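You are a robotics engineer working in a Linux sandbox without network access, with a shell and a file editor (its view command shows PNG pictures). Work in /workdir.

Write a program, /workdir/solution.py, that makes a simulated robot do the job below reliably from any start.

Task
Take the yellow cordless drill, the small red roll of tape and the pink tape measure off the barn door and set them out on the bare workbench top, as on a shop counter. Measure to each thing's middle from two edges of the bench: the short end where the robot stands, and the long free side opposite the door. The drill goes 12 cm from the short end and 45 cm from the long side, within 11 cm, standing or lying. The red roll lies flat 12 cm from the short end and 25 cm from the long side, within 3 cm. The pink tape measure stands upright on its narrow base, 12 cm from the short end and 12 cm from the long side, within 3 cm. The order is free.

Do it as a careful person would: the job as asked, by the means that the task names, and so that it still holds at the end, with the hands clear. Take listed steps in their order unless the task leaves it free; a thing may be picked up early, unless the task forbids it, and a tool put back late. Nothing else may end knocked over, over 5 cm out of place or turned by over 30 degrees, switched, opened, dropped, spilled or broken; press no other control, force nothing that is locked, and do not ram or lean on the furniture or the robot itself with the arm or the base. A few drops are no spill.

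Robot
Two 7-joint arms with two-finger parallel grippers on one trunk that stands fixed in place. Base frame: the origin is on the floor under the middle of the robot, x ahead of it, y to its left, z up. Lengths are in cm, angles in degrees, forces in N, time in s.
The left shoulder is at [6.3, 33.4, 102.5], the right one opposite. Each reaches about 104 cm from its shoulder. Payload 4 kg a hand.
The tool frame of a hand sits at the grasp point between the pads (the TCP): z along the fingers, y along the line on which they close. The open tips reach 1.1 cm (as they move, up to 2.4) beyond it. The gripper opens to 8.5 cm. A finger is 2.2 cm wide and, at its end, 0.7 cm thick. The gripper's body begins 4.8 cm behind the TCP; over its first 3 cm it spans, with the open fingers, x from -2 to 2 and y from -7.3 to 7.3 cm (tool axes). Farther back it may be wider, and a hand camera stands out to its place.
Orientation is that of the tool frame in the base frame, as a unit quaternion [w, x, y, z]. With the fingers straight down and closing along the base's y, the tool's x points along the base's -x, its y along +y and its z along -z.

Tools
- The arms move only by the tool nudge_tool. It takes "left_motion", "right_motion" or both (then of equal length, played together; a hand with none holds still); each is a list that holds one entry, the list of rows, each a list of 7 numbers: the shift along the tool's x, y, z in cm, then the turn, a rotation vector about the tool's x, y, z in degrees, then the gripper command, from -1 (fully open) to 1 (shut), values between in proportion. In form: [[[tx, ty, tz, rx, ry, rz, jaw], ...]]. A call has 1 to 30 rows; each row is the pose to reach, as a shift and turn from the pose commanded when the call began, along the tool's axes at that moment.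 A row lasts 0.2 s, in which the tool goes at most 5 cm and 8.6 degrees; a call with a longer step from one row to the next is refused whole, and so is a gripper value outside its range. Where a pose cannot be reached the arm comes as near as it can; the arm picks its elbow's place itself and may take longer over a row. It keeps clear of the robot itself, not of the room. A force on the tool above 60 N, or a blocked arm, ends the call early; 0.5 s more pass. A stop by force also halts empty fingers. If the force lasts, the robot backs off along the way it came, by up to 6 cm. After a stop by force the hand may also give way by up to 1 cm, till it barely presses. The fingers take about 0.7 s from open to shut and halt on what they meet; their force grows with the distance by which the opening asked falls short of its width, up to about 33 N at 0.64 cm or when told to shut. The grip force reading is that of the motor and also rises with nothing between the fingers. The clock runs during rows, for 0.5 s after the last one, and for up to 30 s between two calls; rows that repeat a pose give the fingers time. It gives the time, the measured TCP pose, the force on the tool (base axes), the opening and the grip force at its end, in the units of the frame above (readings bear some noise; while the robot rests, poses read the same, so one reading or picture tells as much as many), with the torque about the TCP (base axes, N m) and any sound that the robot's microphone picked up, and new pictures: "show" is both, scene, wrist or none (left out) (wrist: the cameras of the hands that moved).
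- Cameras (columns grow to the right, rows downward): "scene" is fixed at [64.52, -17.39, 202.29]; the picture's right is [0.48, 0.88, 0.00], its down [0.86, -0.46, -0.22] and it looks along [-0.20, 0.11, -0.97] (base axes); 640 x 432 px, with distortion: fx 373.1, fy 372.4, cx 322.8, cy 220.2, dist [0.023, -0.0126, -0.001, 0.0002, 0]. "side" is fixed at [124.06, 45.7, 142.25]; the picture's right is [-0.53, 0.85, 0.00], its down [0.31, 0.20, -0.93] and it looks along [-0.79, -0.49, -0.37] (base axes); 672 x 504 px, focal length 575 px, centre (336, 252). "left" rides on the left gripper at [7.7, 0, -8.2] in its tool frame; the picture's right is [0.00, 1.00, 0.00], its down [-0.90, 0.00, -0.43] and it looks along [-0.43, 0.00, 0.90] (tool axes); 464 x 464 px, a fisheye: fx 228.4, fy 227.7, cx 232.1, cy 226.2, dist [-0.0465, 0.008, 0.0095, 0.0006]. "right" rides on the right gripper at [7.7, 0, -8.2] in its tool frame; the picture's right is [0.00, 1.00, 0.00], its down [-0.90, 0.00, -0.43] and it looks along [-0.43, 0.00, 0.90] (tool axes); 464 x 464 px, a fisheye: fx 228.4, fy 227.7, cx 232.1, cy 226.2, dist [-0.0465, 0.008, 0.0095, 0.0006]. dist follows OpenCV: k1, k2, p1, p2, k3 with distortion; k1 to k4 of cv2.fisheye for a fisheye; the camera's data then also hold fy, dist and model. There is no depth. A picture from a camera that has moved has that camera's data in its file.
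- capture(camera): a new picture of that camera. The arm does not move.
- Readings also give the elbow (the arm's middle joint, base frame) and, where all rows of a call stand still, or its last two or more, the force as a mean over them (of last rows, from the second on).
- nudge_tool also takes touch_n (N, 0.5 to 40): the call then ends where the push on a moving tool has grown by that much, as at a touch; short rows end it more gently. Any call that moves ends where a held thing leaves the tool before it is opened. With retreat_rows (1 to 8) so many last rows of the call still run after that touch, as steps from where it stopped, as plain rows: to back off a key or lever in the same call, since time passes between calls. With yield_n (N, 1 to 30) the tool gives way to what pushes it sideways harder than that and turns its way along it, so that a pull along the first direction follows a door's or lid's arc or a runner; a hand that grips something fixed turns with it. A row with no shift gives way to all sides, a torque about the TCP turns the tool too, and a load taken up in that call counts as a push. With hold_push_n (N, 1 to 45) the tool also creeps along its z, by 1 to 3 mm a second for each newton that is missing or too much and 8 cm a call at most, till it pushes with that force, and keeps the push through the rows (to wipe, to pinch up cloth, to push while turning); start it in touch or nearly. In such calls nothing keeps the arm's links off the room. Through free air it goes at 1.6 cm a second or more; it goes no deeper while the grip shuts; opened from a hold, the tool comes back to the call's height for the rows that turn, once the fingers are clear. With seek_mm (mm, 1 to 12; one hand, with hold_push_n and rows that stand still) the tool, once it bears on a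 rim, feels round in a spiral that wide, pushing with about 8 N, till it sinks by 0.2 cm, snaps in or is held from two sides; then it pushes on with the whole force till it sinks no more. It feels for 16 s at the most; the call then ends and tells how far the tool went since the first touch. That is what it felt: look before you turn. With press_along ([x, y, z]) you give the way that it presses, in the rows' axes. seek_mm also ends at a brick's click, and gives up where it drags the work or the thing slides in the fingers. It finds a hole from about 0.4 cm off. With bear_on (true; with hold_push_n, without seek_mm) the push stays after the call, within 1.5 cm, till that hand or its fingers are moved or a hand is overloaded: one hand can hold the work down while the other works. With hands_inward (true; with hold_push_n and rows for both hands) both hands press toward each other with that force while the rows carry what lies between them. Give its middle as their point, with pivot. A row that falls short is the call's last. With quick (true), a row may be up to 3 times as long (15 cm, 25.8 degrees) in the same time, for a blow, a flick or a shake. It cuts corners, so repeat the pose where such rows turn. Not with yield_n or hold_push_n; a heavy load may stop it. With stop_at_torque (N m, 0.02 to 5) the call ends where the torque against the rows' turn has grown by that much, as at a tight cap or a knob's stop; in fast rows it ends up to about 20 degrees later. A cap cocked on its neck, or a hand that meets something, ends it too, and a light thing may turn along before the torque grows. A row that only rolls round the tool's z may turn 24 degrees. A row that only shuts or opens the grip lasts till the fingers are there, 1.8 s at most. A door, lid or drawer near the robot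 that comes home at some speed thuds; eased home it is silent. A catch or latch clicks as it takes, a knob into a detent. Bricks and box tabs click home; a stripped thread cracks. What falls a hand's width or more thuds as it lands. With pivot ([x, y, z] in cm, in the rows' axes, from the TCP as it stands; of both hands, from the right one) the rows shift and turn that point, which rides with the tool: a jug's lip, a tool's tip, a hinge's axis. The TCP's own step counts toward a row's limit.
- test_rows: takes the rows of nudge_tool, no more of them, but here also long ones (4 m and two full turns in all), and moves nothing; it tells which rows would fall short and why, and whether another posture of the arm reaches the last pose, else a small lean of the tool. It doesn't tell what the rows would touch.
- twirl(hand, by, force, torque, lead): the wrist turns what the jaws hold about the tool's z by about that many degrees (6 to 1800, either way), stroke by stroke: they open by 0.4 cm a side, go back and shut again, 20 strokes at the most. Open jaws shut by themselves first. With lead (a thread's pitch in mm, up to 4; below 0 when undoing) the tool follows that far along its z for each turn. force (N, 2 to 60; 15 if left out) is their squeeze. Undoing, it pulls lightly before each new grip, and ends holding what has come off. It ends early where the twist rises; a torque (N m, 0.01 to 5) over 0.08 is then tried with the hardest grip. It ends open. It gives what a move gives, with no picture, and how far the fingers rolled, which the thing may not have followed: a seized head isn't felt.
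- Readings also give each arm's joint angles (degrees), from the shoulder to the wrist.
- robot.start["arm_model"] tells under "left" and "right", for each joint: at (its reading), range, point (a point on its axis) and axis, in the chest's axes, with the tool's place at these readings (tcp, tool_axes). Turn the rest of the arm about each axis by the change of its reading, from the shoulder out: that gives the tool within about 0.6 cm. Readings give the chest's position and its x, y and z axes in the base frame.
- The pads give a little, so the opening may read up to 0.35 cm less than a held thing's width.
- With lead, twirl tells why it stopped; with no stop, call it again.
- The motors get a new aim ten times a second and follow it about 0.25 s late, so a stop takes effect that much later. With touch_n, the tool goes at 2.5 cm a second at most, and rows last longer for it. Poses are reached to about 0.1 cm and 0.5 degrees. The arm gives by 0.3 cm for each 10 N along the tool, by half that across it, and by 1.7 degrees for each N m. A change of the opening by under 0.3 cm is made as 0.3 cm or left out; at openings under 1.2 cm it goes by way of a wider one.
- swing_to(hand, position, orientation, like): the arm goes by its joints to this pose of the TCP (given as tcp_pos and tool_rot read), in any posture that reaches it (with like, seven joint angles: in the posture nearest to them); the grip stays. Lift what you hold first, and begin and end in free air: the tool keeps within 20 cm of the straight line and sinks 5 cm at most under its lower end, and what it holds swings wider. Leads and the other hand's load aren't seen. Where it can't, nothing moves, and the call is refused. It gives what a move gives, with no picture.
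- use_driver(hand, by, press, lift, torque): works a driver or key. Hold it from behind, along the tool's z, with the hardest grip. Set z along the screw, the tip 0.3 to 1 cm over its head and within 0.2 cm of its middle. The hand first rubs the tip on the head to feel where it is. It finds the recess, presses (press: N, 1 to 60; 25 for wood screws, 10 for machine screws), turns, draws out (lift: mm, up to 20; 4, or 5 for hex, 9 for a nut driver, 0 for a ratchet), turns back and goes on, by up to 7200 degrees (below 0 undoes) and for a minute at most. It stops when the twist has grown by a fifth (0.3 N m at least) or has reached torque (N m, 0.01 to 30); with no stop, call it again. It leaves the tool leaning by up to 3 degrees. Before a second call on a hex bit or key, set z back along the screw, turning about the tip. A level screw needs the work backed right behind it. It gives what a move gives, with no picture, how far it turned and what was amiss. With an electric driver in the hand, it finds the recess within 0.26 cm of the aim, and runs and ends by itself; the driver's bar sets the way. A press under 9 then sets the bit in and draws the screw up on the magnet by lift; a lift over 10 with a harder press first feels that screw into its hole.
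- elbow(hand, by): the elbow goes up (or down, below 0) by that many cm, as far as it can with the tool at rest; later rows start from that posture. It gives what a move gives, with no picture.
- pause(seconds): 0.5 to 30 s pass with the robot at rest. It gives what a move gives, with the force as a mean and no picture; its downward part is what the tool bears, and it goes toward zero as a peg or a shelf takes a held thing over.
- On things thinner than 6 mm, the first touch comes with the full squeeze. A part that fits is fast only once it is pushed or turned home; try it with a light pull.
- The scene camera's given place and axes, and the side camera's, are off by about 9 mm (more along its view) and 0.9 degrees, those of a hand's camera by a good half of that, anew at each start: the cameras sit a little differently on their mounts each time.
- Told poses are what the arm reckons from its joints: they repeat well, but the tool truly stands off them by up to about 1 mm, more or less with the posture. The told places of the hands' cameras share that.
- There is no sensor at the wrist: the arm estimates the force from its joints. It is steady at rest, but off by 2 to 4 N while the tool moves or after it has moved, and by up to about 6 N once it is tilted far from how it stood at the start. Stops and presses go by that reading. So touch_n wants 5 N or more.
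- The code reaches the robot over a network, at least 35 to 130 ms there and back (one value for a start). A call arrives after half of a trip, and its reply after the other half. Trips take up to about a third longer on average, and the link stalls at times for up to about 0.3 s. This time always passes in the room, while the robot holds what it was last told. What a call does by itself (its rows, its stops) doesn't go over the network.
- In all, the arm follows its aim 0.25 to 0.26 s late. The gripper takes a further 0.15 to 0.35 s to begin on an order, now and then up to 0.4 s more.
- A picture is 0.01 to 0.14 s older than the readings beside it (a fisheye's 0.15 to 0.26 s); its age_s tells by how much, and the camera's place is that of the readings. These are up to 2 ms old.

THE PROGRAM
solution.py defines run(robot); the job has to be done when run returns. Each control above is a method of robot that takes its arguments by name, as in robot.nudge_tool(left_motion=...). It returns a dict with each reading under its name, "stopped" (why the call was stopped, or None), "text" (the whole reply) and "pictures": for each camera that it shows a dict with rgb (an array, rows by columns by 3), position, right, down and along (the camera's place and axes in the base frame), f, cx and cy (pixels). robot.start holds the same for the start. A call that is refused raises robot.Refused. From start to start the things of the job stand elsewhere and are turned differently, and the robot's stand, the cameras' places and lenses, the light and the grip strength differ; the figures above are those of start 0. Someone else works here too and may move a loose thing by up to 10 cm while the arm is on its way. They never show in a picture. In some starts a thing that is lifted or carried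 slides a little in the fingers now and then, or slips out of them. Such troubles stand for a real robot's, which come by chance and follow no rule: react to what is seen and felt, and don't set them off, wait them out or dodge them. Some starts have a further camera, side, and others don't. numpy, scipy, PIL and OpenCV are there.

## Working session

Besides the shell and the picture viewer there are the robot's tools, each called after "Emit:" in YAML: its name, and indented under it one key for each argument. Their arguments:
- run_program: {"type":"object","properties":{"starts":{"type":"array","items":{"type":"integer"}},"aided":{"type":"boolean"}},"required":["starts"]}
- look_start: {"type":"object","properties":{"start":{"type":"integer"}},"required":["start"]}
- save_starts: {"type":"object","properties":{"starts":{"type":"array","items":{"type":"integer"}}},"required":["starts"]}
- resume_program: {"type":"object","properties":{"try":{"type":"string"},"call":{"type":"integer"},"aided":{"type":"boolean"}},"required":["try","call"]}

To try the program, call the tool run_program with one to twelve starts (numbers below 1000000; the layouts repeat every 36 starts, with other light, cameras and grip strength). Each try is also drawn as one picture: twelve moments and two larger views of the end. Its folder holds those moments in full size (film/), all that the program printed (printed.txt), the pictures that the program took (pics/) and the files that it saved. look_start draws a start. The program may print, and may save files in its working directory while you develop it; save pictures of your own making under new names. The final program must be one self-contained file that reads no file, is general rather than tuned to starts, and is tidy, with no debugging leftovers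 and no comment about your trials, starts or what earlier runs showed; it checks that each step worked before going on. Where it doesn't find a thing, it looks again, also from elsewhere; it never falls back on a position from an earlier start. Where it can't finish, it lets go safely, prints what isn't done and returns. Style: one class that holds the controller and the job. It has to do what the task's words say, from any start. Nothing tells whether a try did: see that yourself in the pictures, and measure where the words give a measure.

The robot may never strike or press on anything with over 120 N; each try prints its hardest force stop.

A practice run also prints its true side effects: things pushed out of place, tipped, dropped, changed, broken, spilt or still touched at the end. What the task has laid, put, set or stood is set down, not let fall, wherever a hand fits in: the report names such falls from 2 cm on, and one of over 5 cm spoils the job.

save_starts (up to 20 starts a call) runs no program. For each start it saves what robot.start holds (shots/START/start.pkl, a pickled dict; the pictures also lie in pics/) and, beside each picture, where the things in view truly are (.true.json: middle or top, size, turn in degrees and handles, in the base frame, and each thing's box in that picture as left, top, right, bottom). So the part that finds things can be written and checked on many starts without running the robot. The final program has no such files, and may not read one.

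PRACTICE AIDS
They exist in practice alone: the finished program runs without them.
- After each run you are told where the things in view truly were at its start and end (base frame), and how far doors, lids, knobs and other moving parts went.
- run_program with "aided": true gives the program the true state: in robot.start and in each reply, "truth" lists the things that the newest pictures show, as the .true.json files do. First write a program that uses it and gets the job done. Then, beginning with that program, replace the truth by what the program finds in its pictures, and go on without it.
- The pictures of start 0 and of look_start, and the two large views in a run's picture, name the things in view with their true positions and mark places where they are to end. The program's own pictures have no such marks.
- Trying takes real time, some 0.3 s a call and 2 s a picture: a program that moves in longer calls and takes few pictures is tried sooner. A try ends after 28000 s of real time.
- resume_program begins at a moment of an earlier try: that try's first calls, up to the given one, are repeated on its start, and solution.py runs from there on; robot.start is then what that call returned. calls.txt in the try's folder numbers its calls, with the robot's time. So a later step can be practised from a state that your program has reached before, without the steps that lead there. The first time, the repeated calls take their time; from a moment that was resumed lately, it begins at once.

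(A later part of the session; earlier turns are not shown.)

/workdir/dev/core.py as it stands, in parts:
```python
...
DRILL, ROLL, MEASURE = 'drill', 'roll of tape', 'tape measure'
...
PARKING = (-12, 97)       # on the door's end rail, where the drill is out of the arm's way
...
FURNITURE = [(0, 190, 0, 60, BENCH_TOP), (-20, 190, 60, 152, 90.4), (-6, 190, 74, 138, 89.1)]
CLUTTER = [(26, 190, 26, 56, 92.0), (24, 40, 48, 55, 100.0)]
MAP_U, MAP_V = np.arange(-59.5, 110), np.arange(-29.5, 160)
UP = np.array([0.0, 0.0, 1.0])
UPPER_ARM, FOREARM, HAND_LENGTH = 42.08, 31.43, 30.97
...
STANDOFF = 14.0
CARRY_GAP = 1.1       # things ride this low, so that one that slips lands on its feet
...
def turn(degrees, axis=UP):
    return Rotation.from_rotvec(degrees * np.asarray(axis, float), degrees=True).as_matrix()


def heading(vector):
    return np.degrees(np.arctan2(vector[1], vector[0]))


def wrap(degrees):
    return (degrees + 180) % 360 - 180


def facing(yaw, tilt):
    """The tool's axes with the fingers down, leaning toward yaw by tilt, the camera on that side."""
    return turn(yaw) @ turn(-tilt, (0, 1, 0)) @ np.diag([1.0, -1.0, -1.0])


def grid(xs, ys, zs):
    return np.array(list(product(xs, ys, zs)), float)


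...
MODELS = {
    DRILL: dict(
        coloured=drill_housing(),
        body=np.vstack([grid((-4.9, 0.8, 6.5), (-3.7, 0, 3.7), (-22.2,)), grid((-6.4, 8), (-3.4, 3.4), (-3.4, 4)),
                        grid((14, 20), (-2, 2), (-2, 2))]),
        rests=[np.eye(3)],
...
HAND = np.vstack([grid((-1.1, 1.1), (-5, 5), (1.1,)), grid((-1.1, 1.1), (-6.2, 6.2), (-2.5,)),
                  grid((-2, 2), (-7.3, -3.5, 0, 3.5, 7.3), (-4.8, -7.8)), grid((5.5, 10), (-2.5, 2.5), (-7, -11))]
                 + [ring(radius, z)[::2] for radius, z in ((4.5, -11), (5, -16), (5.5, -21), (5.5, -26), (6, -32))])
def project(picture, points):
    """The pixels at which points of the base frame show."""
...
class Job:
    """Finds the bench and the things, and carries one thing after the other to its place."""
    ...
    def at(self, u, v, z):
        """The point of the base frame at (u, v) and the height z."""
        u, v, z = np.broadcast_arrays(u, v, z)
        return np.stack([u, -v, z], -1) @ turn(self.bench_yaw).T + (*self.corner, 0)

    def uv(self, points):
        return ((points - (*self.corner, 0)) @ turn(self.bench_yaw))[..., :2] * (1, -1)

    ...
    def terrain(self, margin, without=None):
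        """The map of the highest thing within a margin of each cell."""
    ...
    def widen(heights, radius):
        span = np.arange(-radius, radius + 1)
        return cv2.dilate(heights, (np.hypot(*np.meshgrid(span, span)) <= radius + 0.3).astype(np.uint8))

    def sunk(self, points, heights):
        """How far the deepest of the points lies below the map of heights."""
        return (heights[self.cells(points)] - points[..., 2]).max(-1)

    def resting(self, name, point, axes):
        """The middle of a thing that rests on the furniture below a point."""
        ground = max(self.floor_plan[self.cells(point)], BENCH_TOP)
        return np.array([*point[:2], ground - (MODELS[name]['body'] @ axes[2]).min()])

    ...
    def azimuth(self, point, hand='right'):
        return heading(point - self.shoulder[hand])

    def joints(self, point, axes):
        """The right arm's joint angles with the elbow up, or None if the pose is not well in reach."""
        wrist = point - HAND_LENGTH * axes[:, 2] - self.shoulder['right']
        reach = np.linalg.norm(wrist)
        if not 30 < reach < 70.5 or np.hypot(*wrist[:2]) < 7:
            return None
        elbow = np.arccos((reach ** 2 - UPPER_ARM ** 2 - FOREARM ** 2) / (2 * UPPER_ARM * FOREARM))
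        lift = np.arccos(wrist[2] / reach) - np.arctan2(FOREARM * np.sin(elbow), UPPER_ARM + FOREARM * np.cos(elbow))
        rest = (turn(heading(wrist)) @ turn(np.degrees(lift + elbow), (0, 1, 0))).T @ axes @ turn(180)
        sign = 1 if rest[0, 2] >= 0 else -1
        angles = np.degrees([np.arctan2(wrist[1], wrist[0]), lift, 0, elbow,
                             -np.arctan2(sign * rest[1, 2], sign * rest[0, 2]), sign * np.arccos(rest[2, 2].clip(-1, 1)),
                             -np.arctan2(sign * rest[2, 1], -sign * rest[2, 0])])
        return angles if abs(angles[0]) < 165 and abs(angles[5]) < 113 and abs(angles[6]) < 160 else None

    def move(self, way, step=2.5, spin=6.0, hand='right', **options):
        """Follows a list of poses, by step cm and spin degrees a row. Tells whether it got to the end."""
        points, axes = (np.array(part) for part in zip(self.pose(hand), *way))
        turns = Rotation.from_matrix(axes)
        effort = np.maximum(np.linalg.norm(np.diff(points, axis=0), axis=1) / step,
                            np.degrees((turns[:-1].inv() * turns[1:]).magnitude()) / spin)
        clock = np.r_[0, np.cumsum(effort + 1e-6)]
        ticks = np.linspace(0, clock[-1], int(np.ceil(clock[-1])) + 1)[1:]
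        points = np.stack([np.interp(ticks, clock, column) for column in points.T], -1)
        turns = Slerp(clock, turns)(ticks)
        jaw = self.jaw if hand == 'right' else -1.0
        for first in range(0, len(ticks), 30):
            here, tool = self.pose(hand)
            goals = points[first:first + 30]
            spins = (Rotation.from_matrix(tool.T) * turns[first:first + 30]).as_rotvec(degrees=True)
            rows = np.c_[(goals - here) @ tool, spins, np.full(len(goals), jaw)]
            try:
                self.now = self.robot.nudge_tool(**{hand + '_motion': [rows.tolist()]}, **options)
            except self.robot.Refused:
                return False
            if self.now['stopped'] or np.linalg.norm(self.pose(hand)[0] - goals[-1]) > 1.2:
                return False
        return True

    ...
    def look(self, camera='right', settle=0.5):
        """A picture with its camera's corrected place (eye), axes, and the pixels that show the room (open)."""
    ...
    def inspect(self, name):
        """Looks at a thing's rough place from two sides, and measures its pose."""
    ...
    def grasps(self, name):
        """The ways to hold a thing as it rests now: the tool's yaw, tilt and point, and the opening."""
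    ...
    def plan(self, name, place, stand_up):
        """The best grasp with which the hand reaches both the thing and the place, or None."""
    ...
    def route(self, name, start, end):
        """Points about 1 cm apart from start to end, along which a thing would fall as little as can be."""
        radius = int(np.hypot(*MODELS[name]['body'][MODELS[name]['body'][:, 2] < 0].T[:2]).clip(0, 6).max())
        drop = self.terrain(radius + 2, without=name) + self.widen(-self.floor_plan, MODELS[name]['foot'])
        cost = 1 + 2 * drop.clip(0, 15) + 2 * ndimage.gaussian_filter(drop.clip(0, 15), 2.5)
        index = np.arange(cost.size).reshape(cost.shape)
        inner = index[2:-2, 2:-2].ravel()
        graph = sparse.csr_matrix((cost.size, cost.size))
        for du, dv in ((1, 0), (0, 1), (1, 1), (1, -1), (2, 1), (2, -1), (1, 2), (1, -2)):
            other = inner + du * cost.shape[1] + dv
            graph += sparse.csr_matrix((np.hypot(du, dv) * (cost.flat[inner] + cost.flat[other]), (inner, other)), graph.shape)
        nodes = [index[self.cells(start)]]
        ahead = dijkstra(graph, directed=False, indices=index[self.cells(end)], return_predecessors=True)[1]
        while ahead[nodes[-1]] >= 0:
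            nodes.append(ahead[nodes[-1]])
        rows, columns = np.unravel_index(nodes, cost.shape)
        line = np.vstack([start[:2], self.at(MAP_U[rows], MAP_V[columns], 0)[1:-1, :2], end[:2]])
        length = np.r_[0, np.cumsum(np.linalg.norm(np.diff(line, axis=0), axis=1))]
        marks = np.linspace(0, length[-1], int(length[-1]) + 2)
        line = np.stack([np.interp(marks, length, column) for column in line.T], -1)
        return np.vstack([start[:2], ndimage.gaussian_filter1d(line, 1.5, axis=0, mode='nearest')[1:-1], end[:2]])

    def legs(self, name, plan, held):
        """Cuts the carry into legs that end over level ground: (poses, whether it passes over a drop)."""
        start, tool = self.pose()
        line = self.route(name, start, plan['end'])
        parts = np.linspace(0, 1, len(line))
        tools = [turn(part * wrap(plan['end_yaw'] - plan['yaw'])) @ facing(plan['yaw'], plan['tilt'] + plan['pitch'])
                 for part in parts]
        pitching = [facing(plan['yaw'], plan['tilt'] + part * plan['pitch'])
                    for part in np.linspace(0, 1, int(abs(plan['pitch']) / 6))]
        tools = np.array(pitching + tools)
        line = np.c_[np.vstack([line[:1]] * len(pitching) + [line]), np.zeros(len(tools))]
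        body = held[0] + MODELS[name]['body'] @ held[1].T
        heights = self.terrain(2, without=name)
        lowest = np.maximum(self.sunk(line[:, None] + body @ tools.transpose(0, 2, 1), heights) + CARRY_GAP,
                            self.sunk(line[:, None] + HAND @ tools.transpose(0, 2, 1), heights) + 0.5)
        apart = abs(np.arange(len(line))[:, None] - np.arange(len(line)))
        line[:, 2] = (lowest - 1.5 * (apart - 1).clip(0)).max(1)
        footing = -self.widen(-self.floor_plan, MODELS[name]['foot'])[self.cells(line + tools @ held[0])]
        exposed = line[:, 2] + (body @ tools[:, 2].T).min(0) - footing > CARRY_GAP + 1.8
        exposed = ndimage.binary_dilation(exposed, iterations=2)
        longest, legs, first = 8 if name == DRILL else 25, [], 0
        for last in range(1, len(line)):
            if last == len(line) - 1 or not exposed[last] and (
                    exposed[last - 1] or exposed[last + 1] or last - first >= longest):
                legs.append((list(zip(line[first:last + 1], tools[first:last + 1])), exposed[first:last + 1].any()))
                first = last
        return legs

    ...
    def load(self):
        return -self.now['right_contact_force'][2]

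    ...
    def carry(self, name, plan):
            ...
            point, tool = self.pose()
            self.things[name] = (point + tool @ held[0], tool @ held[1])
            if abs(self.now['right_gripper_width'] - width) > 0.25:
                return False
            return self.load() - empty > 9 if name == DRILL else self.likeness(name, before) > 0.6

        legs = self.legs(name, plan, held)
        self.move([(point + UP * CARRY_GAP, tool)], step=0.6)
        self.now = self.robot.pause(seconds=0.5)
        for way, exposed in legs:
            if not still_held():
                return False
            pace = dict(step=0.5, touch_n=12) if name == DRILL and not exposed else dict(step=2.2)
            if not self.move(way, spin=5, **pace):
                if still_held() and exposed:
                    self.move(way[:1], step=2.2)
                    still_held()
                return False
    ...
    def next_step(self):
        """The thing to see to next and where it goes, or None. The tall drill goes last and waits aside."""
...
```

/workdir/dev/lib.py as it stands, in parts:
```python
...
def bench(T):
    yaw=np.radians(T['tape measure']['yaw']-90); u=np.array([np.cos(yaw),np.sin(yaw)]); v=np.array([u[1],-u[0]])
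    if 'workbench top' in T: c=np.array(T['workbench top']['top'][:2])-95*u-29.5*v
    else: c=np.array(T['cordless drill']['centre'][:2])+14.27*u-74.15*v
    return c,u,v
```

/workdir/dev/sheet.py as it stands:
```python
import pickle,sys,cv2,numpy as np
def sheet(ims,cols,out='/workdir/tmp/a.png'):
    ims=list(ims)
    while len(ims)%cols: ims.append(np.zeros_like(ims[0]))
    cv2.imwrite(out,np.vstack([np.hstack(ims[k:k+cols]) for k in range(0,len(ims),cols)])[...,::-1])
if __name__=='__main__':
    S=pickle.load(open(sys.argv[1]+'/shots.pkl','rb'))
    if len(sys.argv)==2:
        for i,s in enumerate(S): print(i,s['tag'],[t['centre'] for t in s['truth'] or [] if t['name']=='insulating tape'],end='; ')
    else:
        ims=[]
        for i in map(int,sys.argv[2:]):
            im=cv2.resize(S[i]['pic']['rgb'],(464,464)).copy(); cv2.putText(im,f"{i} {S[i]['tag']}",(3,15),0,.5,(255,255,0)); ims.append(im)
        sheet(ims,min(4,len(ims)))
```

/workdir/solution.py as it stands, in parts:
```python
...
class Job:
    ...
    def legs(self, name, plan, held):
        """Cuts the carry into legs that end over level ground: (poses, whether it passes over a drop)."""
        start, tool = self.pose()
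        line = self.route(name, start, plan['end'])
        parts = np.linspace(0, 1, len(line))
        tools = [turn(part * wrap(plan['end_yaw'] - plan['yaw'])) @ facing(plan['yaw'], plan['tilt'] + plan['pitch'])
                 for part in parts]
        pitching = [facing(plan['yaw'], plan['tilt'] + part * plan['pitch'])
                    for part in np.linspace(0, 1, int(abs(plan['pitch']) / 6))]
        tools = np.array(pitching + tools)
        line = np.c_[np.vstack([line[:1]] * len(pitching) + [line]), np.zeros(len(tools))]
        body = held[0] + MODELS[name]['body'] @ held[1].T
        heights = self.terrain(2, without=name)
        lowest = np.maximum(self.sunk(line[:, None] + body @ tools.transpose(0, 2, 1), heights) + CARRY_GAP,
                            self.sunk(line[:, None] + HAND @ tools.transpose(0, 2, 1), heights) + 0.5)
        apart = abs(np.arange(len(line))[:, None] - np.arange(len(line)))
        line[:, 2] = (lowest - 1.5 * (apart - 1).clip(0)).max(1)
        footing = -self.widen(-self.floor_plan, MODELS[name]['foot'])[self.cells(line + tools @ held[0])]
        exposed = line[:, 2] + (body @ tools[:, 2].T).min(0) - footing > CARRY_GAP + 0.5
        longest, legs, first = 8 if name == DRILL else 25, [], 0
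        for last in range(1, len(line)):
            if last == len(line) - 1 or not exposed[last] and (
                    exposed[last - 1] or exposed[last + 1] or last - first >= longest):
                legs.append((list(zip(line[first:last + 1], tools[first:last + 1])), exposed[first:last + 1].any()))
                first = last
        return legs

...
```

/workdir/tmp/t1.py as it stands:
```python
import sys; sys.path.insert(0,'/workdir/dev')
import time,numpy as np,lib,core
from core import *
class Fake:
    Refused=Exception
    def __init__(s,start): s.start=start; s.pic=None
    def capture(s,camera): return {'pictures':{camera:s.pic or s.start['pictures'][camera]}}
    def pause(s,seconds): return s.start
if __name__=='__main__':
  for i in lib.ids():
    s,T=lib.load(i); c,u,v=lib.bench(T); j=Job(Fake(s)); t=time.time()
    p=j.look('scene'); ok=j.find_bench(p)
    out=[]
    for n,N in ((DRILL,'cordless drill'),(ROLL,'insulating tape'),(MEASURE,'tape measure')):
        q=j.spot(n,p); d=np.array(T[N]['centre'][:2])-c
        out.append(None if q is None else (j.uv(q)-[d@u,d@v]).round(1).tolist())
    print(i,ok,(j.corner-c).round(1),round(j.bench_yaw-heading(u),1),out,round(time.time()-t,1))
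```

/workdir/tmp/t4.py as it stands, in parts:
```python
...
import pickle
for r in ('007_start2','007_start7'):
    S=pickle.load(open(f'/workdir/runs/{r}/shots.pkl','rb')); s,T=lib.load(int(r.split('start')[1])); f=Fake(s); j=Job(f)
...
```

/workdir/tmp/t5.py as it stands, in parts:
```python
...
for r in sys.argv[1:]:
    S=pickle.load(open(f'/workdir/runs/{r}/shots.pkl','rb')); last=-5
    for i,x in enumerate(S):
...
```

```bash
cd /workdir && python3 - <<'E'
p='/workdir/dev/core.py'; s=open(p).read()
s=s.replace("footing > CARRY_GAP + 1.8","footing > CARRY_GAP + 0.5").replace("self.now = self.robot.pause(seconds=0.5)\n        for way","self.now = self.robot.pause(seconds=1)\n        for way")
open(p,'w').write(s)
E
cat > tmp/t6.py <<'E'
import sys; sys.path.insert(0,'/workdir/tmp')
from t1 import *
np.set_printoptions(precision=1,suppress=True,linewidth=200)
N={DRILL:'cordless drill',ROLL:'insulating tape',MEASURE:'tape measure'}
def setup(i):
    s,T=lib.load(i); c,u,v=lib.bench(T); j=Job(Fake(s)); j.corner=c; j.bench_yaw=heading(u)
    for n in N:
        t=T[N[n]]; j.things[n]=(np.array(t['centre'])+UP*7.2*(n==DRILL),turn(t['yaw']-90*(n==DRILL))); j.known.add(n)
    return j
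def views(j,n):
    out=[]; j2=j
    j.travel=lambda p,a:(out.append(j.joints(p,a)[[0,1,5,6]].round().astype(int).tolist()),False)[1]
    j.inspect(n); return out
def sim(j,n,place,verbose):
    nv=views(j,n); plan=j.plan(n,place,True)
    if plan is None: print('   NO PLAN',n,place); return
    tool=facing(plan['yaw'],plan['tilt']); m,a=j.things[n]; held=(tool.T@(m-plan['point']),tool.T@a)
    j.pose=lambda hand='right':(plan['point'],tool)
    L=j.legs(n,plan,held); q=[j.joints(*w) for l,_ in L for w in l]; bad=sum(x is None for x in q); q=np.array([x for x in q if x is not None])
    if verbose or bad or len(nv)<2: print('  ',n,j.uv(m),'views',len(nv),'tilt',plan['tilt'],'bad',bad,'J1',q[:,0].min().round(),q[:,0].max().round(),'J7',q[:,6].min().round(),q[:,6].max().round(),[('E' if e else '')+','.join(str(int(round(x))) for x in j.uv(l[-1][0])) for l,e in L])
    p,t=L[-1][0][-1]; j.things[n]=(j.resting(n,p+t@held[0],t@held[1]),t@held[1])
if __name__=='__main__':
  for i in lib.ids():
    j=setup(i); print(i,j.uv(j.shoulder['right']),round(j.bench_yaw))
    for _ in range(4):
        st=j.next_step()
        if st: sim(j,*st,i in (0,7,12,21))
E
python3 tmp/t6.py
```

```text
0 [-37.7  78.5] 0
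   drill [-14.3  74.2] views 2 tilt 18 bad 0 J1 -36.0 5.0 J7 -0.0 18.0 ['-11,81', '-10,89', '-11,97', '-11,98']
   tape measure [ 9.6 64.2] views 2 tilt 30 bad 0 J1 24.0 53.0 J7 -54.0 -0.0 ['E10,49', '12,25', '12,12']
   roll of tape [38.4 64.7] views 2 tilt 20 bad 0 J1 8.0 47.0 J7 -0.0 18.0 ['15,65', '15,64', 'E12,49', '12,25']
   drill [-12.  97.] views 2 tilt 18 bad 0 J1 -36.0 34.0 J7 -33.0 0.0 ['-10,90', '-10,82', '-10,74', '-5,70', '3,69', '8,66', 'E11,46', '13,44']
1 [-31.7  59.6] -45
   NO PLAN tape measure (12, 12)
   NO PLAN tape measure (12, 12)
2 [-47.5  63.1] 0
   tape measure [25.7 66.2] views 2 tilt 25 bad 7 J1 -5.0 41.0 J7 -1.0 15.0 ['14,64', 'E12,49', '15,37', 'E20,19', '12,12']
3 [-42.5  73.3] 0
   tape measure [27.1 64.9] views 2 tilt 30 bad 7 J1 5.0 48.0 J7 -17.0 2.0 ['14,64', 'E12,49', '14,38', 'E20,18', '12,12']
4 [-37.9  78.6] 0
   tape measure [32.2 63.6] views 2 tilt 30 bad 9 J1 11.0 53.0 J7 -23.0 0.0 ['E31,67', '14,64', 'E12,48', '14,38', 'E20,18', '12,12']
5 [-43.4  73.5] 0
   tape measure [21.6 69.7] views 2 tilt 30 bad 7 J1 4.0 48.0 J7 -21.0 0.0 ['15,64', 'E12,48', '16,36', 'E19,18', '12,12']
6 [-37.7  78.9] 0
7 [-26.7  59.5] -45
   NO PLAN drill (-12, 97)
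   NO PLAN drill (-12, 97)
   NO PLAN drill (-12, 97)
   NO PLAN drill (-12, 97)
8 [-48.4  63.4] 0
9 [-42.8  78.5] 0
10 [-42.4  72.9] 0
12 [-47.5  68.1] 0
   drill [-14.3  74.2] views 2 tilt 18 bad 0 J1 -39.0 -20.0 J7 -0.0 43.0 ['-11,81', '-10,88', '-11,96', '-11,98']
   roll of tape [ 3.2 63. ] views 2 tilt 20 bad 0 J1 5.0 36.0 J7 -1.0 4.0 ['5,63', 'E10,48', '12,25']
   tape measure [27.5 71.2] views 2 tilt 30 bad 5 J1 -3.0 43.0 J7 -3.0 13.0 ['14,64', 'E12,49', '15,37', 'E19,18', '12,12']
   drill [-12.  97.] views 2 tilt 24 bad 0 J1 -39.0 21.0 J7 -17.0 0.0 ['-10,90', '-10,82', '-10,74', '-5,70', '3,69', '8,66', 'E11,48', '13,45']
13 [-47.7  78.5] 0
   tape measure [35.1 68.3] views 2 tilt 45 bad 7 J1 9.0 48.0 J7 -91.0 84.0 ['15,64', 'E12,48', '14,37', 'E20,19', '12,12']
14 [-42.4  63.1] 0
15 [-43.1  78.5] 0
16 [-48.2  68.5] 0
   NO PLAN tape measure (12, 12)
   NO PLAN tape measure (12, 12)
17 [-47.9  78.6] 0
   tape measure [16.8 70.2] views 2 tilt 45 bad 4 J1 11.0 48.0 J7 -99.0 79.0 ['13,65', 'E11,48', '16,36', 'E19,18', '12,12']
18 [-42.8  73.5] 0
   tape measure [32.7 64.5] views 2 tilt 30 bad 6 J1 5.0 48.0 J7 -12.0 10.0 ['15,64', 'E12,48', '16,36', 'E19,18', '12,12']
19 [-47.8  73.5] 0
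   tape measure [37.2 69.1] views 2 tilt 35 bad 10 J1 3.0 46.0 J7 -7.0 17.0 ['14,64', 'E12,48', '16,36', 'E19,18', '12,12']
20 [-43.1  78.6] 0
   tape measure [37.2 66.7] views 2 tilt 35 bad 14 J1 10.0 50.0 J7 -25.0 4.0 ['15,65', 'E12,49', '15,37', 'E20,18', '12,12']
21 [-48.3  73.5] 0
   drill [-14.3  74.2] views 2 tilt 18 bad 0 J1 -33.0 -8.0 J7 0.0 32.0 ['-11,81', '-10,89', '-11,97', '-11,98']
   roll of tape [20.6 69.6] views 2 tilt 20 bad 0 J1 3.0 39.0 J7 -2.0 2.0 ['14,64', 'E12,49', '12,25']
   tape measure [39.1 67.9] views 2 tilt 40 bad 3 J1 3.0 46.0 J7 -16.0 33.0 ['15,65', '15,64', 'E12,48', '15,37', 'E20,19', '12,12']
   drill [-12.  97.] views 2 tilt 24 bad 0 J1 -33.0 25.0 J7 -21.0 0.0 ['-10,90', '-10,82', '-10,74', '-5,70', '3,69', '7,66', 'E11,47', '13,44']
22 [-42.7  78.5] 0
23 [-37.7  73.5] 0
   tape measure [34.4 70.1] views 2 tilt 25 bad 4 J1 3.0 51.0 J7 -11.0 9.0 ['14,64', 'E12,48', '14,38', 'E20,18', '12,12']
```

```bash
cd /workdir && cat > tmp/t7.py <<'E'
import sys; sys.path.insert(0,'/workdir/tmp')
from t6 import *
def why(j,name,place):
    middle, axes = j.things[name]; heights, target = j.terrain(1, without=name), j.at(*place, 0)
    print(name,j.uv(middle),{n:j.uv(v[0]) for n,v in j.things.items()})
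    for yaw,tilt,point,width in j.grasps(name):
        if tilt%10 and name!=DRILL or tilt<10 or abs(wrap(yaw-j.azimuth(point)))>100: continue
        tool=facing(yaw,tilt); end_tool=facing(j.azimuth(target),tilt); carried=end_tool@tool.T
        end=j.resting(name,target,carried@axes)+carried@(point-middle)
        poses=[(point,tool),(end,end_tool)]; poses+=[(p+o,r) for p,r in poses for o in (3*UP,-STANDOFF*r[:,2])]
        print(round(yaw-j.azimuth(point)),tilt,width,[int(j.joints(*p) is not None) for p in poses],np.array([j.sunk(p+HAND@r.T,heights) for p,r in poses]))
for i,n,pl in ((1,MEASURE,(12,12)),(16,MEASURE,(12,12)),(7,DRILL,PARKING)):
    j=setup(i)
    if n!=DRILL: j.things[DRILL]=(j.at(*PARKING,112.6),turn(j.azimuth(j.at(*PARKING,0)))); j.things[ROLL]=(j.at(12,25,87),np.eye(3))
    why(j,n,pl)
E
python3 tmp/t7.py
```

```text
tape measure [40.7 62.9] {'drill': array([-12.,  97.]), 'roll of tape': array([12., 25.]), 'tape measure': array([40.7, 62.9])}
3 10 7.6 [0, 1, 0, 0, 1, 1] [  1.3  -2.6  -1.7 -12.5  -5.6 -16.4]
3 20 7.6 [1, 1, 1, 1, 1, 1] [  1.9  -2.5  -1.1 -11.3  -5.5 -15.6]
3 30 7.6 [1, 1, 1, 1, 1, 1] [  2.5  -2.4  -0.5  -9.6  -5.4 -14.5]
3 40 7.6 [1, 1, 1, 1, 1, 1] [  3.3  -2.4   0.3  -7.4  -5.4 -11.1]
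3 50 7.6 [1, 1, 1, 1, 1, 1] [ 4.1 -2.4  1.1 -4.9 -5.4 -9.4]
3 60 7.6 [1, 1, 1, 1, 1, 0] [ 5.  -2.4  2.  -5.4 -5.4 -7.4]
93 10 3.8 [0, 1, 0, 0, 1, 1] [ -2.6  -2.6  -5.6 -16.4  -5.6 -16.4]
93 20 3.8 [0, 1, 0, 0, 1, 1] [ -2.5  -2.5  -5.5 -15.6  -5.5 -15.6]
93 30 3.8 [0, 1, 0, 0, 1, 1] [ -2.4  -2.4  -5.4 -14.5  -5.4 -14.5]
93 40 3.8 [0, 1, 0, 0, 1, 1] [ -2.4  -2.4  -5.4 -13.1  -5.4 -11.1]
93 50 3.8 [0, 1, 0, 0, 1, 1] [ -2.4  -2.4  -5.4 -11.3  -5.4  -9.4]
93 60 3.8 [0, 1, 0, 0, 1, 0] [-2.4 -2.4 -5.4 -9.4 -5.4 -7.4]
273 10 3.8 [0, 1, 0, 0, 1, 1] [ -2.6  -2.6  -5.6 -16.4  -5.6 -16.4]
273 20 3.8 [0, 1, 0, 0, 1, 1] [ -2.5  -2.5  -5.5 -11.3  -5.5 -15.6]
273 30 3.8 [0, 1, 0, 0, 1, 1] [ -1.6  -2.4  -4.6  -4.9  -5.4 -14.5]
273 40 3.8 [0, 1, 0, 0, 1, 1] [  0.2  -2.4  -2.8  -3.5  -5.4 -11.1]
273 50 3.8 [0, 1, 0, 0, 1, 1] [ 2.2 -2.4 -0.8 -1.7 -5.4 -9.4]
273 60 3.8 [0, 1, 0, 0, 1, 0] [ 4.1 -2.4  1.1  0.2 -5.4 -7.4]
tape measure [37.9 62.8] {'drill': array([-12.,  97.]), 'roll of tape': array([12., 25.]), 'tape measure': array([37.9, 62.8])}
-4 10 7.6 [0, 0, 0, 0, 0, 0] [  1.3  -2.6  -1.7 -12.5  -5.6 -16.4]
-4 20 7.6 [0, 0, 0, 0, 0, 0] [  1.9  -2.5  -1.1 -11.3  -5.5 -15.6]
-4 30 7.6 [0, 1, 0, 0, 1, 1] [  2.5  -2.4  -0.5  -9.6  -5.4 -14.5]
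-4 40 7.6 [1, 1, 1, 1, 1, 1] [  3.3  -2.4   0.3  -7.4  -5.4 -13.1]
-4 50 7.6 [1, 1, 1, 1, 1, 1] [  4.1  -2.4   1.1  -7.9  -5.4 -11.3]
-4 60 7.6 [1, 1, 1, 1, 1, 1] [ 5.  -2.4  2.  -9.4 -5.4 -9.4]
86 10 3.8 [0, 0, 0, 0, 0, 0] [ -2.6  -2.6  -5.6 -16.4  -5.6 -16.4]
86 20 3.8 [0, 0, 0, 0, 0, 0] [ -2.5  -2.5  -5.5 -15.6  -5.5 -15.6]
86 30 3.8 [0, 1, 0, 0, 1, 1] [ -2.4  -2.4  -5.4 -14.5  -5.4 -14.5]
86 40 3.8 [0, 1, 0, 0, 1, 1] [ -2.4  -2.4  -5.4 -13.1  -5.4 -13.1]
86 50 3.8 [0, 1, 0, 0, 1, 1] [ -2.4  -2.4  -5.4 -11.3  -5.4 -11.3]
86 60 3.8 [0, 1, 0, 0, 1, 1] [-2.4 -2.4 -5.4 -9.4 -5.4 -9.4]
266 10 3.8 [0, 0, 0, 0, 0, 0] [ -2.6  -2.6  -5.6 -16.4  -5.6 -16.4]
266 20 3.8 [0, 0, 0, 0, 0, 0] [ -2.5  -2.5  -5.5 -11.3  -5.5 -15.6]
266 30 3.8 [0, 1, 0, 0, 1, 1] [ -1.6  -2.4  -4.6  -4.9  -5.4 -14.5]
266 40 3.8 [0, 1, 0, 0, 1, 1] [  0.2  -2.4  -2.8  -3.5  -5.4 -13.1]
266 50 3.8 [0, 1, 0, 0, 1, 1] [  2.2  -2.4  -0.8  -1.7  -5.4 -11.3]
266 60 3.8 [0, 1, 0, 0, 1, 1] [ 4.1 -2.4  1.1  0.2 -5.4 -9.4]
drill [-14.3  74. ] {'drill': array([-14.3,  74. ]), 'roll of tape': array([13.2, 68.9]), 'tape measure': array([43.5, 70.9])}
68 18 6.8 [1, 1, 1, 0, 1, 1] [-21.2 -21.2 -24.2 -34.5 -24.2 -34.5]
68 24 6.8 [1, 1, 1, 0, 1, 1] [-21.1 -21.1 -24.1 -33.9 -24.1 -33.9]
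68 12 6.8 [1, 1, 1, 0, 1, 1] [-21.3 -21.3 -24.3 -35.  -24.3 -35. ]
68 30 6.8 [1, 1, 1, 0, 1, 1] [-21.1 -21.1 -24.1 -33.2 -24.1 -33.2]
```

```bash
cd /workdir && cat > tmp/t8.py <<'E'
import sys; sys.path.insert(0,'/workdir/tmp')
from t6 import *
from collections import defaultdict
D=defaultdict(list)
for i in lib.ids():
    s,T=lib.load(i); j=setup(i)
    for n,t in T.items():
        if 'centre' in t: D[n].append([*j.uv(np.array(t['centre'])),t['centre'][2],*t.get('size',[0,0,0])[:3],wrap(t.get('yaw',0)-j.bench_yaw)])
for n,v in D.items():
    try: v=np.array(v,float); print(n[:30],len(v),'min',v.min(0),'max',v.max(0))
    except Exception as e: print(n,v[0])
E
python3 tmp/t8.py
```

```text
cordless drill 23 min [-14.3  74.  105.4   6.8  21.   11.7 108. ] max [-13.9  74.3 105.4   6.8  21.   11.7 113. ]
insulating tape 23 min [   3.2   63.    91.3    6.2    6.2    1.9 -155. ] max [ 38.4  70.8  91.3   6.2   6.2   1.9 166. ]
tape measure 23 min [ 9.6 62.8 93.9  7.6  3.8  7.  90. ] max [48.  71.2 93.9  7.6  3.8  7.  90. ]
drill clutch collar 23 min [ -7.6  71.4 112.6   0.    0.    0.    0. ] max [ -7.1  71.9 112.6   0.    0.    0.   45. ]
drill chuck 23 min [ -4.1  69.9 112.6   0.    0.    0.    0. ] max [ -3.6  70.7 112.6   0.    0.    0.   45. ]
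chuck sleeve 23 min [ -3.9  69.9 112.6   0.    0.    0.    0. ] max [ -3.5  70.7 112.6   0.    0.    0.   45. ]
drill gear slider 23 min [-14.7  74.2 116.2   0.    0.    0.    0. ] max [-14.2  74.5 116.2   0.    0.    0.   45. ]
35 mm Forstner bit 23 min [  0.1  68.2 112.6   3.5   3.5   8.8 108. ] max [  0.5  69.3 112.6   3.5   3.5   8.8 113. ]
drill direction switch 23 min [-14.1  73.4 108.9   0.    0.    0.    0. ] max [-13.6  73.7 108.9   0.    0.    0.   45. ]
drill trigger 23 min [-12.7  73.4 106.7   0.    0.    0.    0. ] max [-12.3  73.8 106.7   0.    0.    0.   45. ]
black battery pack release key 23 min [-9.4 72.1 95.3  0.   0.   0.   0. ] max [-8.9 72.6 95.3  0.   0.   0.  45. ]
black battery pack 23 min [-13.6  73.8  93.    7.4   5.2  11.3 108. ] max [-13.1  74.1  93.    7.4   5.2  11.3 113. ]
hex bolt 3 min [ 27.2  28.3  88.8   1.7   1.4   5.7 107. ] max [ 27.2  28.3  88.8   1.7   1.4   5.7 107. ]
hex nut 1 min [27.8 33.9 86.4  1.7  1.4  0.8 90. ] max [27.8 33.9 86.4  1.7  1.4  0.8 90. ]
```

View /workdir/shots/1/pics/000_scene.png

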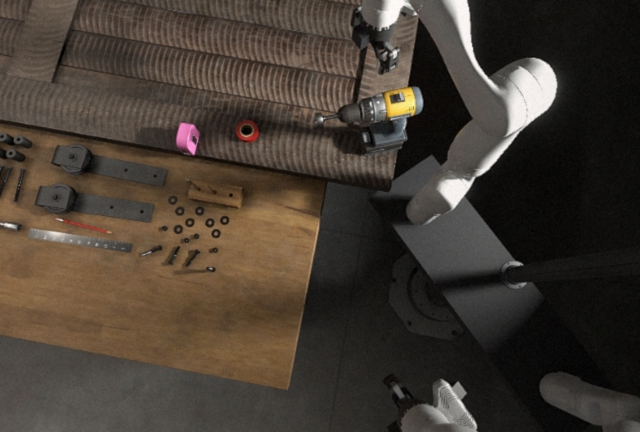

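```bash
cd /workdir && cat > tmp/t9.py <<'E'
import sys; sys.path.insert(0,'/workdir/tmp')
from t6 import *
import pickle
from sheet import sheet
ims=[]
for r,idx in (('007_start2',(6,40,41,42)),('007_start7',(2,6,24,51))):
  S=pickle.load(open(f'/workdir/runs/{r}/shots.pkl','rb')); j=setup(int(r.split('start')[1]))
  for i in idx:
    x=S[i]
    if x['cam']!='right': continue
    j.robot.pic=x['pic']; j.mount=S[-1]['mount']; j.corner,j.bench_yaw=S[-1]['frame']; p=j.look()
    im=(255*(p['rgb']/255)**.6).astype(np.uint8); c=project(p,j.at(32,51,92)); 
    K=3; im=cv2.resize(im,None,fx=K,fy=K,interpolation=cv2.INTER_CUBIC)
    for z,col in ((86,(0,255,0)),(94,(255,255,0)),(100,(255,0,0))):
        cv2.polylines(im,[np.round((project(p,j.at([24,32,40,40,32,24],[48,48,48,55,55,55],z))+.5)*K).astype(np.int32)],True,col)
    im=cv2.getRectSubPix(im,(480,480),tuple(map(float,c*K))); cv2.putText(im,f'{i} eye {j.uv(p["eye"]).round()} {p["eye"][2]:.0f}',(3,15),0,.5,(255,255,0)); ims.append(im)
sheet(ims,3)
E
python3 tmp/t9.py
```

```text
(no output)
```

View /workdir/tmp/a.png

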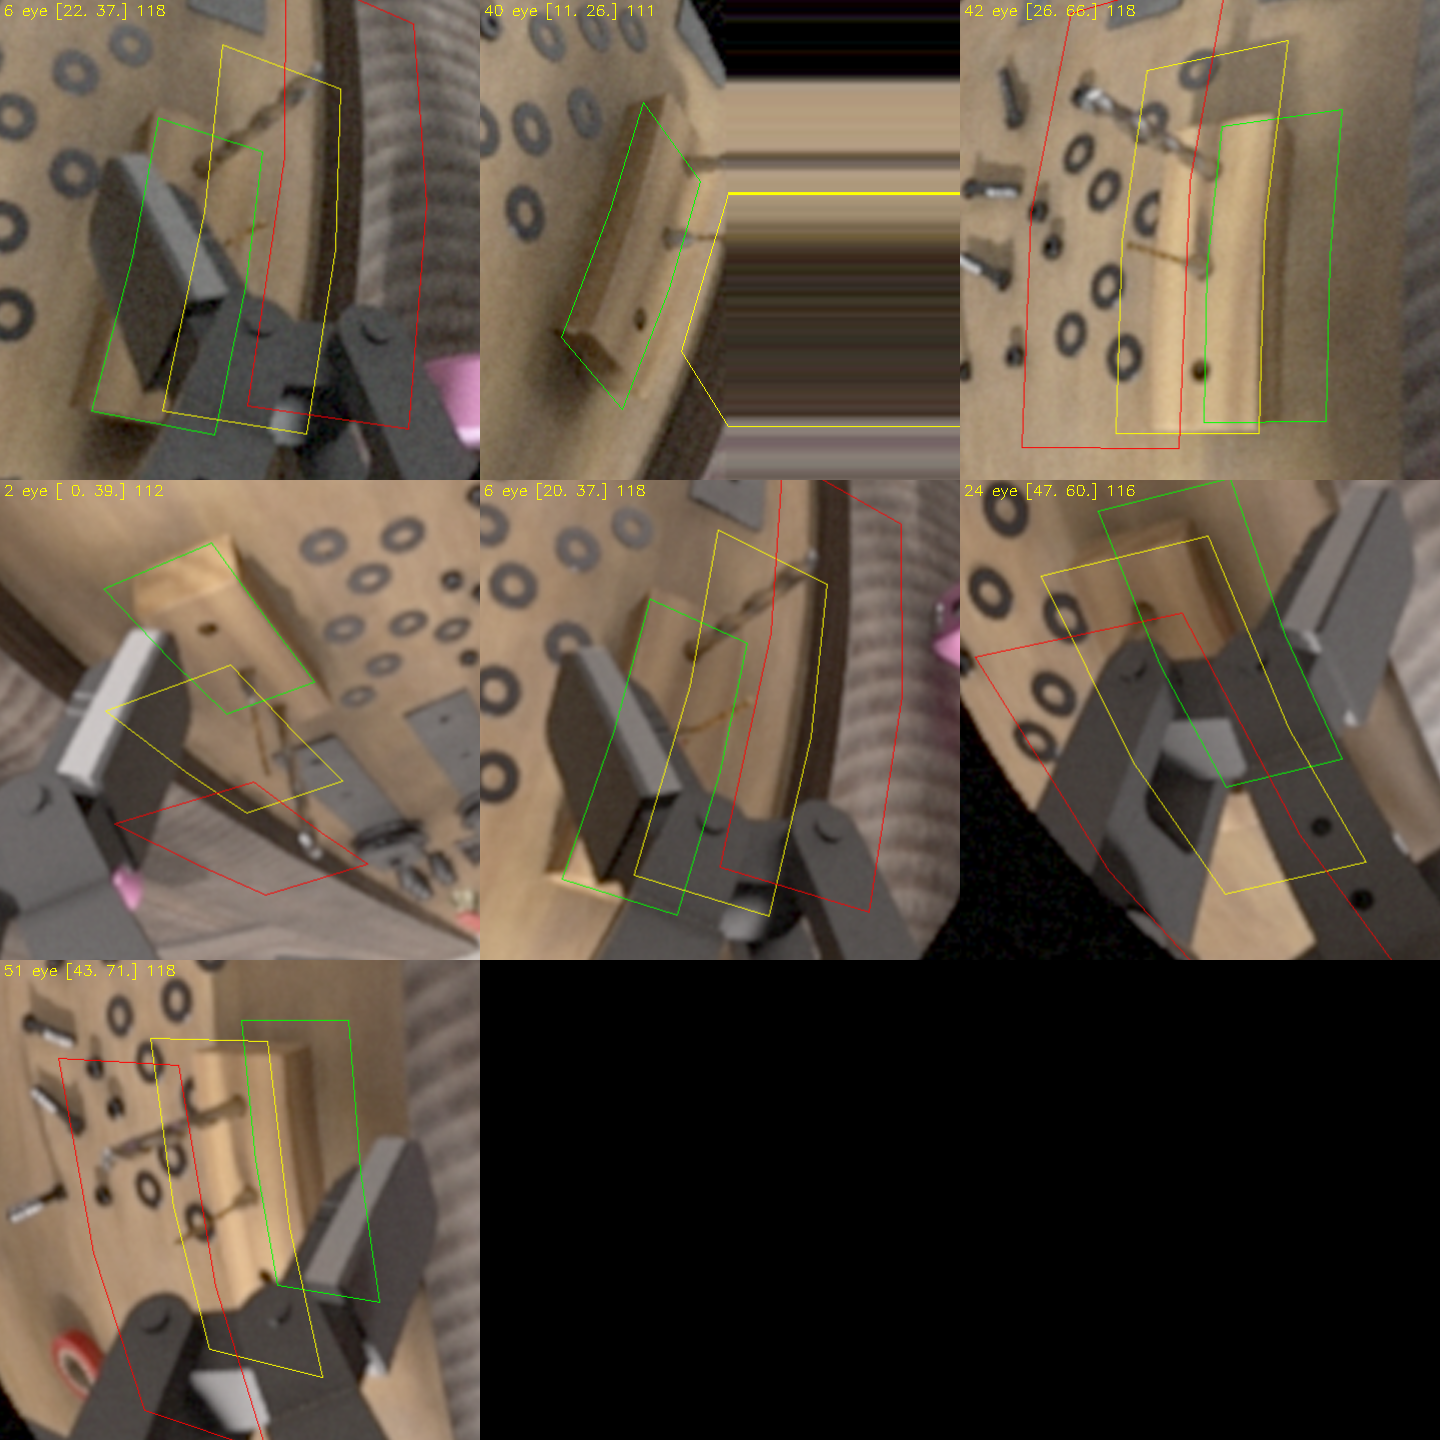

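```bash
cd /workdir && python3 - <<'E'
p='/workdir/dev/core.py'; s=open(p).read()
def sub(a,b):
    global s
    assert s.count(a)==1,a
    s=s.replace(a,b)
sub("CLUTTER = [(26, 190, 26, 56, 92.0), (24, 40, 48, 55, 100.0)]","CLUTTER = [(24, 190, 26, 56, 92.0), (30, 39, 48, 51, 101.0)]")
i=s.index("        rest = (turn(heading(wrist))"); j=s.index("    def move(self, way")
s=s[:i]+'''        for swivel in (0, 20, -20, 40, -40):
            upper_arm = turn(swivel, wrist / reach) @ turn(heading(wrist)) @ turn(lift, (0, 1, 0))
            first = ball_joint(turn(-heading(wrist)) @ upper_arm) + (heading(wrist), 0, 0)
            last = ball_joint((upper_arm @ turn(elbow, (0, 1, 0))).T @ axes @ turn(180))
            if abs(first[0]) < 165 and abs(last[1]) < 114 and abs(last[2]) < 160:
                return np.r_[first * (1, 1, -1), elbow, last * (-1, 1, -1)]
        return None

'''+s[j:]
sub('''        lift = np.arccos(wrist[2] / reach) - np.arctan2(FOREARM * np.sin(elbow), UPPER_ARM + FOREARM * np.cos(elbow))
''','''        lift = np.arccos(wrist[2] / reach) - np.arcsin(FOREARM * np.sin(elbow) / reach)
        elbow, lift = np.degrees([elbow, lift])
''')
sub('''def grid(xs, ys, zs):''','''def ball_joint(axes):
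    """The turns about z, y and z that make up a rotation, the first one within 90 degrees."""
    sign = 1 if axes[0, 2] >= 0 else -1
    return np.degrees([np.arctan2(sign * axes[1, 2], sign * axes[0, 2]), sign * np.arccos(axes[2, 2].clip(-1, 1)),
                       np.arctan2(sign * axes[2, 1], -sign * axes[2, 0])])


def grid(xs, ys, zs):''')
sub('''        parts = np.linspace(0, 1, len(line))
        tools = [turn(part * wrap(plan['end_yaw'] - plan['yaw'])) @ facing(plan['yaw'], plan['tilt'] + plan['pitch'])
                 for part in parts]
''','''        azimuths = np.array([self.azimuth(np.r_[point, 0]) for point in line])
        yaws = azimuths + np.linspace(wrap(plan['yaw'] - azimuths[0]), wrap(plan['end_yaw'] - azimuths[-1]), len(line))
        tools = [facing(yaw, plan['tilt'] + plan['pitch']) for yaw in yaws]
''')
open(p,'w').write(s)
E
python3 - <<'E'
import re
p='/workdir/tmp/t6.py'; s=open(p).read()
s=s.replace("'bad',bad,","'bad',bad,'reach',round(max(np.linalg.norm(w[0]-HAND_LENGTH*w[1][:,2]-j.shoulder['right']) for l,_ in L for w in l),1),")
open(p,'w').write(s)
E
python3 tmp/t6.py | cut -c1-200
```

```text
0 [-37.7  78.5] 0
   drill [-14.3  74.2] views 2 tilt 18 bad 0 reach 47.3 J1 -36.0 5.0 J7 0.0 18.0 ['-11,81', '-10,89', '-11,97', '-11,98']
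   tape measure [ 9.6 64.2] views 2 tilt 30 bad 0 reach 69.2 J1 24.0 53.0 J7 -49.0 0.0 ['E10,49', '11,24', '12,12']
   roll of tape [38.4 64.7] views 2 tilt 20 bad 0 reach 69.6 J1 9.0 47.0 J7 -0.0 0.0 ['16,64', 'E12,49', '12,25']
   drill [-12.  97.] views 2 tilt 18 bad 0 reach 63.3 J1 -36.0 34.0 J7 -0.0 0.0 ['-10,90', '-10,82', '-10,74', '-8,71', 'E-3,70', '5,68', '8,66', 'E12,47', '13,44']
1 [-31.7  59.6] -45
2 [-47.5  63.1] 0
3 [-42.5  73.3] 0
4 [-37.9  78.6] 0
5 [-43.4  73.5] 0
6 [-37.7  78.9] 0
7 [-26.7  59.5] -45
   drill [-14.3  74. ] views 2 tilt 18 bad 0 reach 52.0 J1 -120.0 -113.0 J7 0.0 96.0 ['-11,81', '-11,89', '-11,96', '-12,98']
   roll of tape [13.2 68.9] views 2 tilt 20 bad 0 reach 44.1 J1 -58.0 -3.0 J7 -0.0 0.0 ['12,64', 'E11,49', '12,25']
   tape measure [43.5 70.9] views 2 tilt 20 bad 0 reach 64.6 J1 -57.0 7.0 J7 0.0 13.0 ['20,67', '14,64', 'E11,49', '7,35', 'E10,14', '12,12']
   drill [-12.  97.] views 2 tilt 18 bad 0 reach 52.0 J1 -114.0 -24.0 J7 -0.0 0.0 ['-11,91', '-10,83', '-10,75', '-6,70', '2,69', '7,66', 'E11,48', '13,45']
8 [-48.4  63.4] 0
9 [-42.8  78.5] 0
10 [-42.4  72.9] 0
12 [-47.5  68.1] 0
   drill [-14.3  74.2] views 2 tilt 18 bad 0 reach 55.6 J1 -39.0 -20.0 J7 0.0 43.0 ['-11,81', '-10,88', '-11,96', '-11,98']
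   roll of tape [ 3.2 63. ] views 2 tilt 20 bad 0 reach 64.7 J1 5.0 36.0 J7 -0.0 0.0 ['5,63', 'E10,48', '12,25']
   tape measure [27.5 71.2] views 2 tilt 30 bad 0 reach 68.1 J1 -3.0 44.0 J7 -0.0 5.0 ['14,64', 'E11,49', '8,35', 'E9,14', '12,12']
   drill [-12.  97.] views 2 tilt 24 bad 0 reach 63.5 J1 -39.0 21.0 J7 -0.0 0.0 ['-10,90', '-10,82', '-10,74', '-5,70', '3,69', '8,66', 'E11,48', '13,45']
13 [-47.7  78.5] 0
14 [-42.4  63.1] 0
15 [-43.1  78.5] 0
16 [-48.2  68.5] 0
17 [-47.9  78.6] 0
18 [-42.8  73.5] 0
19 [-47.8  73.5] 0
20 [-43.1  78.6] 0
21 [-48.3  73.5] 0
   drill [-14.3  74.2] views 2 tilt 18 bad 0 reach 54.0 J1 -33.0 -8.0 J7 0.0 32.0 ['-11,81', '-10,89', '-11,97', '-11,98']
   roll of tape [20.6 69.6] views 2 tilt 20 bad 0 reach 68.5 J1 3.0 39.0 J7 -0.0 0.0 ['15,64', 'E12,49', '12,25']
   tape measure [39.1 67.9] views 2 tilt 40 bad 0 reach 69.8 J1 5.0 46.0 J7 -33.0 0.0 ['15,65', '15,64', 'E11,48', '7,35', 'E10,13', '12,12']
   drill [-12.  97.] views 2 tilt 24 bad 0 reach 65.8 J1 -33.0 25.0 J7 -0.0 0.0 ['-10,90', '-10,82', '-10,74', '-5,70', '3,69', '8,66', 'E11,47', '13,44']
22 [-42.7  78.5] 0
23 [-37.7  73.5] 0
```

```bash
cd /workdir && python3 - <<'E'
p='/workdir/dev/core.py'; s=open(p).read()
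def sub(a,b):
    global s
    assert s.count(a)==1,a
    s=s.replace(a,b)
sub("CLUTTER = [(24, 190, 26, 56, 92.0), (30, 39, 48, 51, 101.0)]","CLUTTER = [(26, 190, 26, 56, 92.0), (24, 40, 46, 54, 91.0), (30, 39, 48, 51, 101.0)]")
sub("""        drop = self.terrain(radius + 2, without=name) + self.widen(-self.floor_plan, MODELS[name]['foot'])
        cost = 1 + 2 * drop.clip(0, 15) + 2 * ndimage.gaussian_filter(drop.clip(0, 15), 2.5)
""","""        drop = (self.terrain(radius + 2, without=name) + self.widen(-self.floor_plan, MODELS[name]['foot'])).clip(0, 15)
        cost = 1 + 2 * drop + 2 * ndimage.gaussian_filter(drop, 2.5) + 3 * (self.widen(-self.floor_plan, 9) == 0)
""")
open(p,'w').write(s)
E
cat > tmp/t10.py <<'E'
import sys; sys.path.insert(0,'/workdir/tmp')
import t6; from t6 import *
from sheet import sheet
ims=[]
for i in map(int,sys.argv[1:]):
    j=setup(i); K=4; h=j.terrain(0); im=cv2.cvtColor(cv2.resize(((h-80).clip(0,20)*12).astype(np.uint8),None,fx=K,fy=K,interpolation=cv2.INTER_NEAREST),cv2.COLOR_GRAY2RGB)
    legs=j.legs
    def L(n,plan,held):
        r=legs(n,plan,held)
        for l,e in r:
            P=np.array([w[0]+w[1]@held[0] for w in l]); px=((j.uv(P)-(MAP_U[0]-.5,MAP_V[0]-.5))*K)[:,::-1].round().astype(np.int32)
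            col={DRILL:(255,255,0),ROLL:(255,0,0),MEASURE:(255,0,255)}[n]
            cv2.polylines(im,[px],False,col,3 if e else 1); cv2.circle(im,tuple(map(int,px[-1])),3,(0,255,0),-1)
            if e: print(i,n,j.uv(P[0]),j.uv(P[-1]),'top',P[:,2].max().round(1))
        return r
    j.legs=L
    for _ in range(4):
        st=j.next_step()
        if st: sim(j,*st,False)
    ims.append(im[140:460,110:550])
sheet(ims,3)
E
python3 tmp/t10.py 0 2 7 12 4 1
```

```text
0 tape measure [ 9.6 64.2] [11.5 49. ] top 95.0
0 roll of tape [16.9 64.4] [12.8 48.5] top 92.4
0 drill [ 7.4 66.3] [10.8 47.7] top 113.7
2 roll of tape [11.7 63.9] [11.7 48.6] top 92.4
2 tape measure [15.5 64.2] [12.5 49. ] top 95.0
2 tape measure [14.9 36.6] [20.4 19. ] top 92.5
   tape measure [25.7 66.2] views 2 tilt 25 bad 7 reach 71.4 J1 -4.0 41.0 J7 0.0 4.0 ['15,64', 'E13,49', '15,37', 'E20,19', '12,12']
2 drill [ 7.2 66. ] [10.4 48.4] top 113.7
7 roll of tape [12.7 64. ] [10.8 48.6] top 92.4
7 tape measure [15.4 64. ] [12.5 48.8] top 95.0
7 tape measure [14.5 37.4] [20.4 18. ] top 92.5
7 drill [ 7.1 66. ] [10.4 48.5] top 113.7
12 roll of tape [ 7.5 63.7] [10.8 48.4] top 92.4
12 tape measure [15.3 63.8] [12.5 48.6] top 95.0
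12 tape measure [15.5 36.4] [19.4 18. ] top 92.5
   tape measure [27.5 71.2] views 2 tilt 30 bad 5 reach 71.0 J1 -3.0 43.0 J7 -0.0 5.0 ['15,64', 'E13,49', '16,36', 'E19,18', '12,12']
12 drill [ 7.3 66.1] [10.4 48.5] top 113.7
4 roll of tape [13.5 63. ] [11.7 48.7] top 92.4
4 tape measure [15.5 64.2] [12.5 48. ] top 95.0
4 tape measure [14.5 37.5] [20.4 18. ] top 92.5
   tape measure [32.2 63.6] views 2 tilt 30 bad 9 reach 72.1 J1 13.0 53.0 J7 -26.0 0.0 ['16,64', 'E13,48', '14,38', 'E20,18', '12,12']
4 drill [ 7.4 66.3] [10.8 47.7] top 113.7
1 roll of tape [16.9 64.4] [12.8 48.6] top 92.4
1 tape measure [15.5 64.1] [12.5 48.9] top 95.0
1 tape measure [15.5 36.6] [19.4 18. ] top 92.5
1 drill [ 7.1 66. ] [10.4 48.5] top 113.7
```

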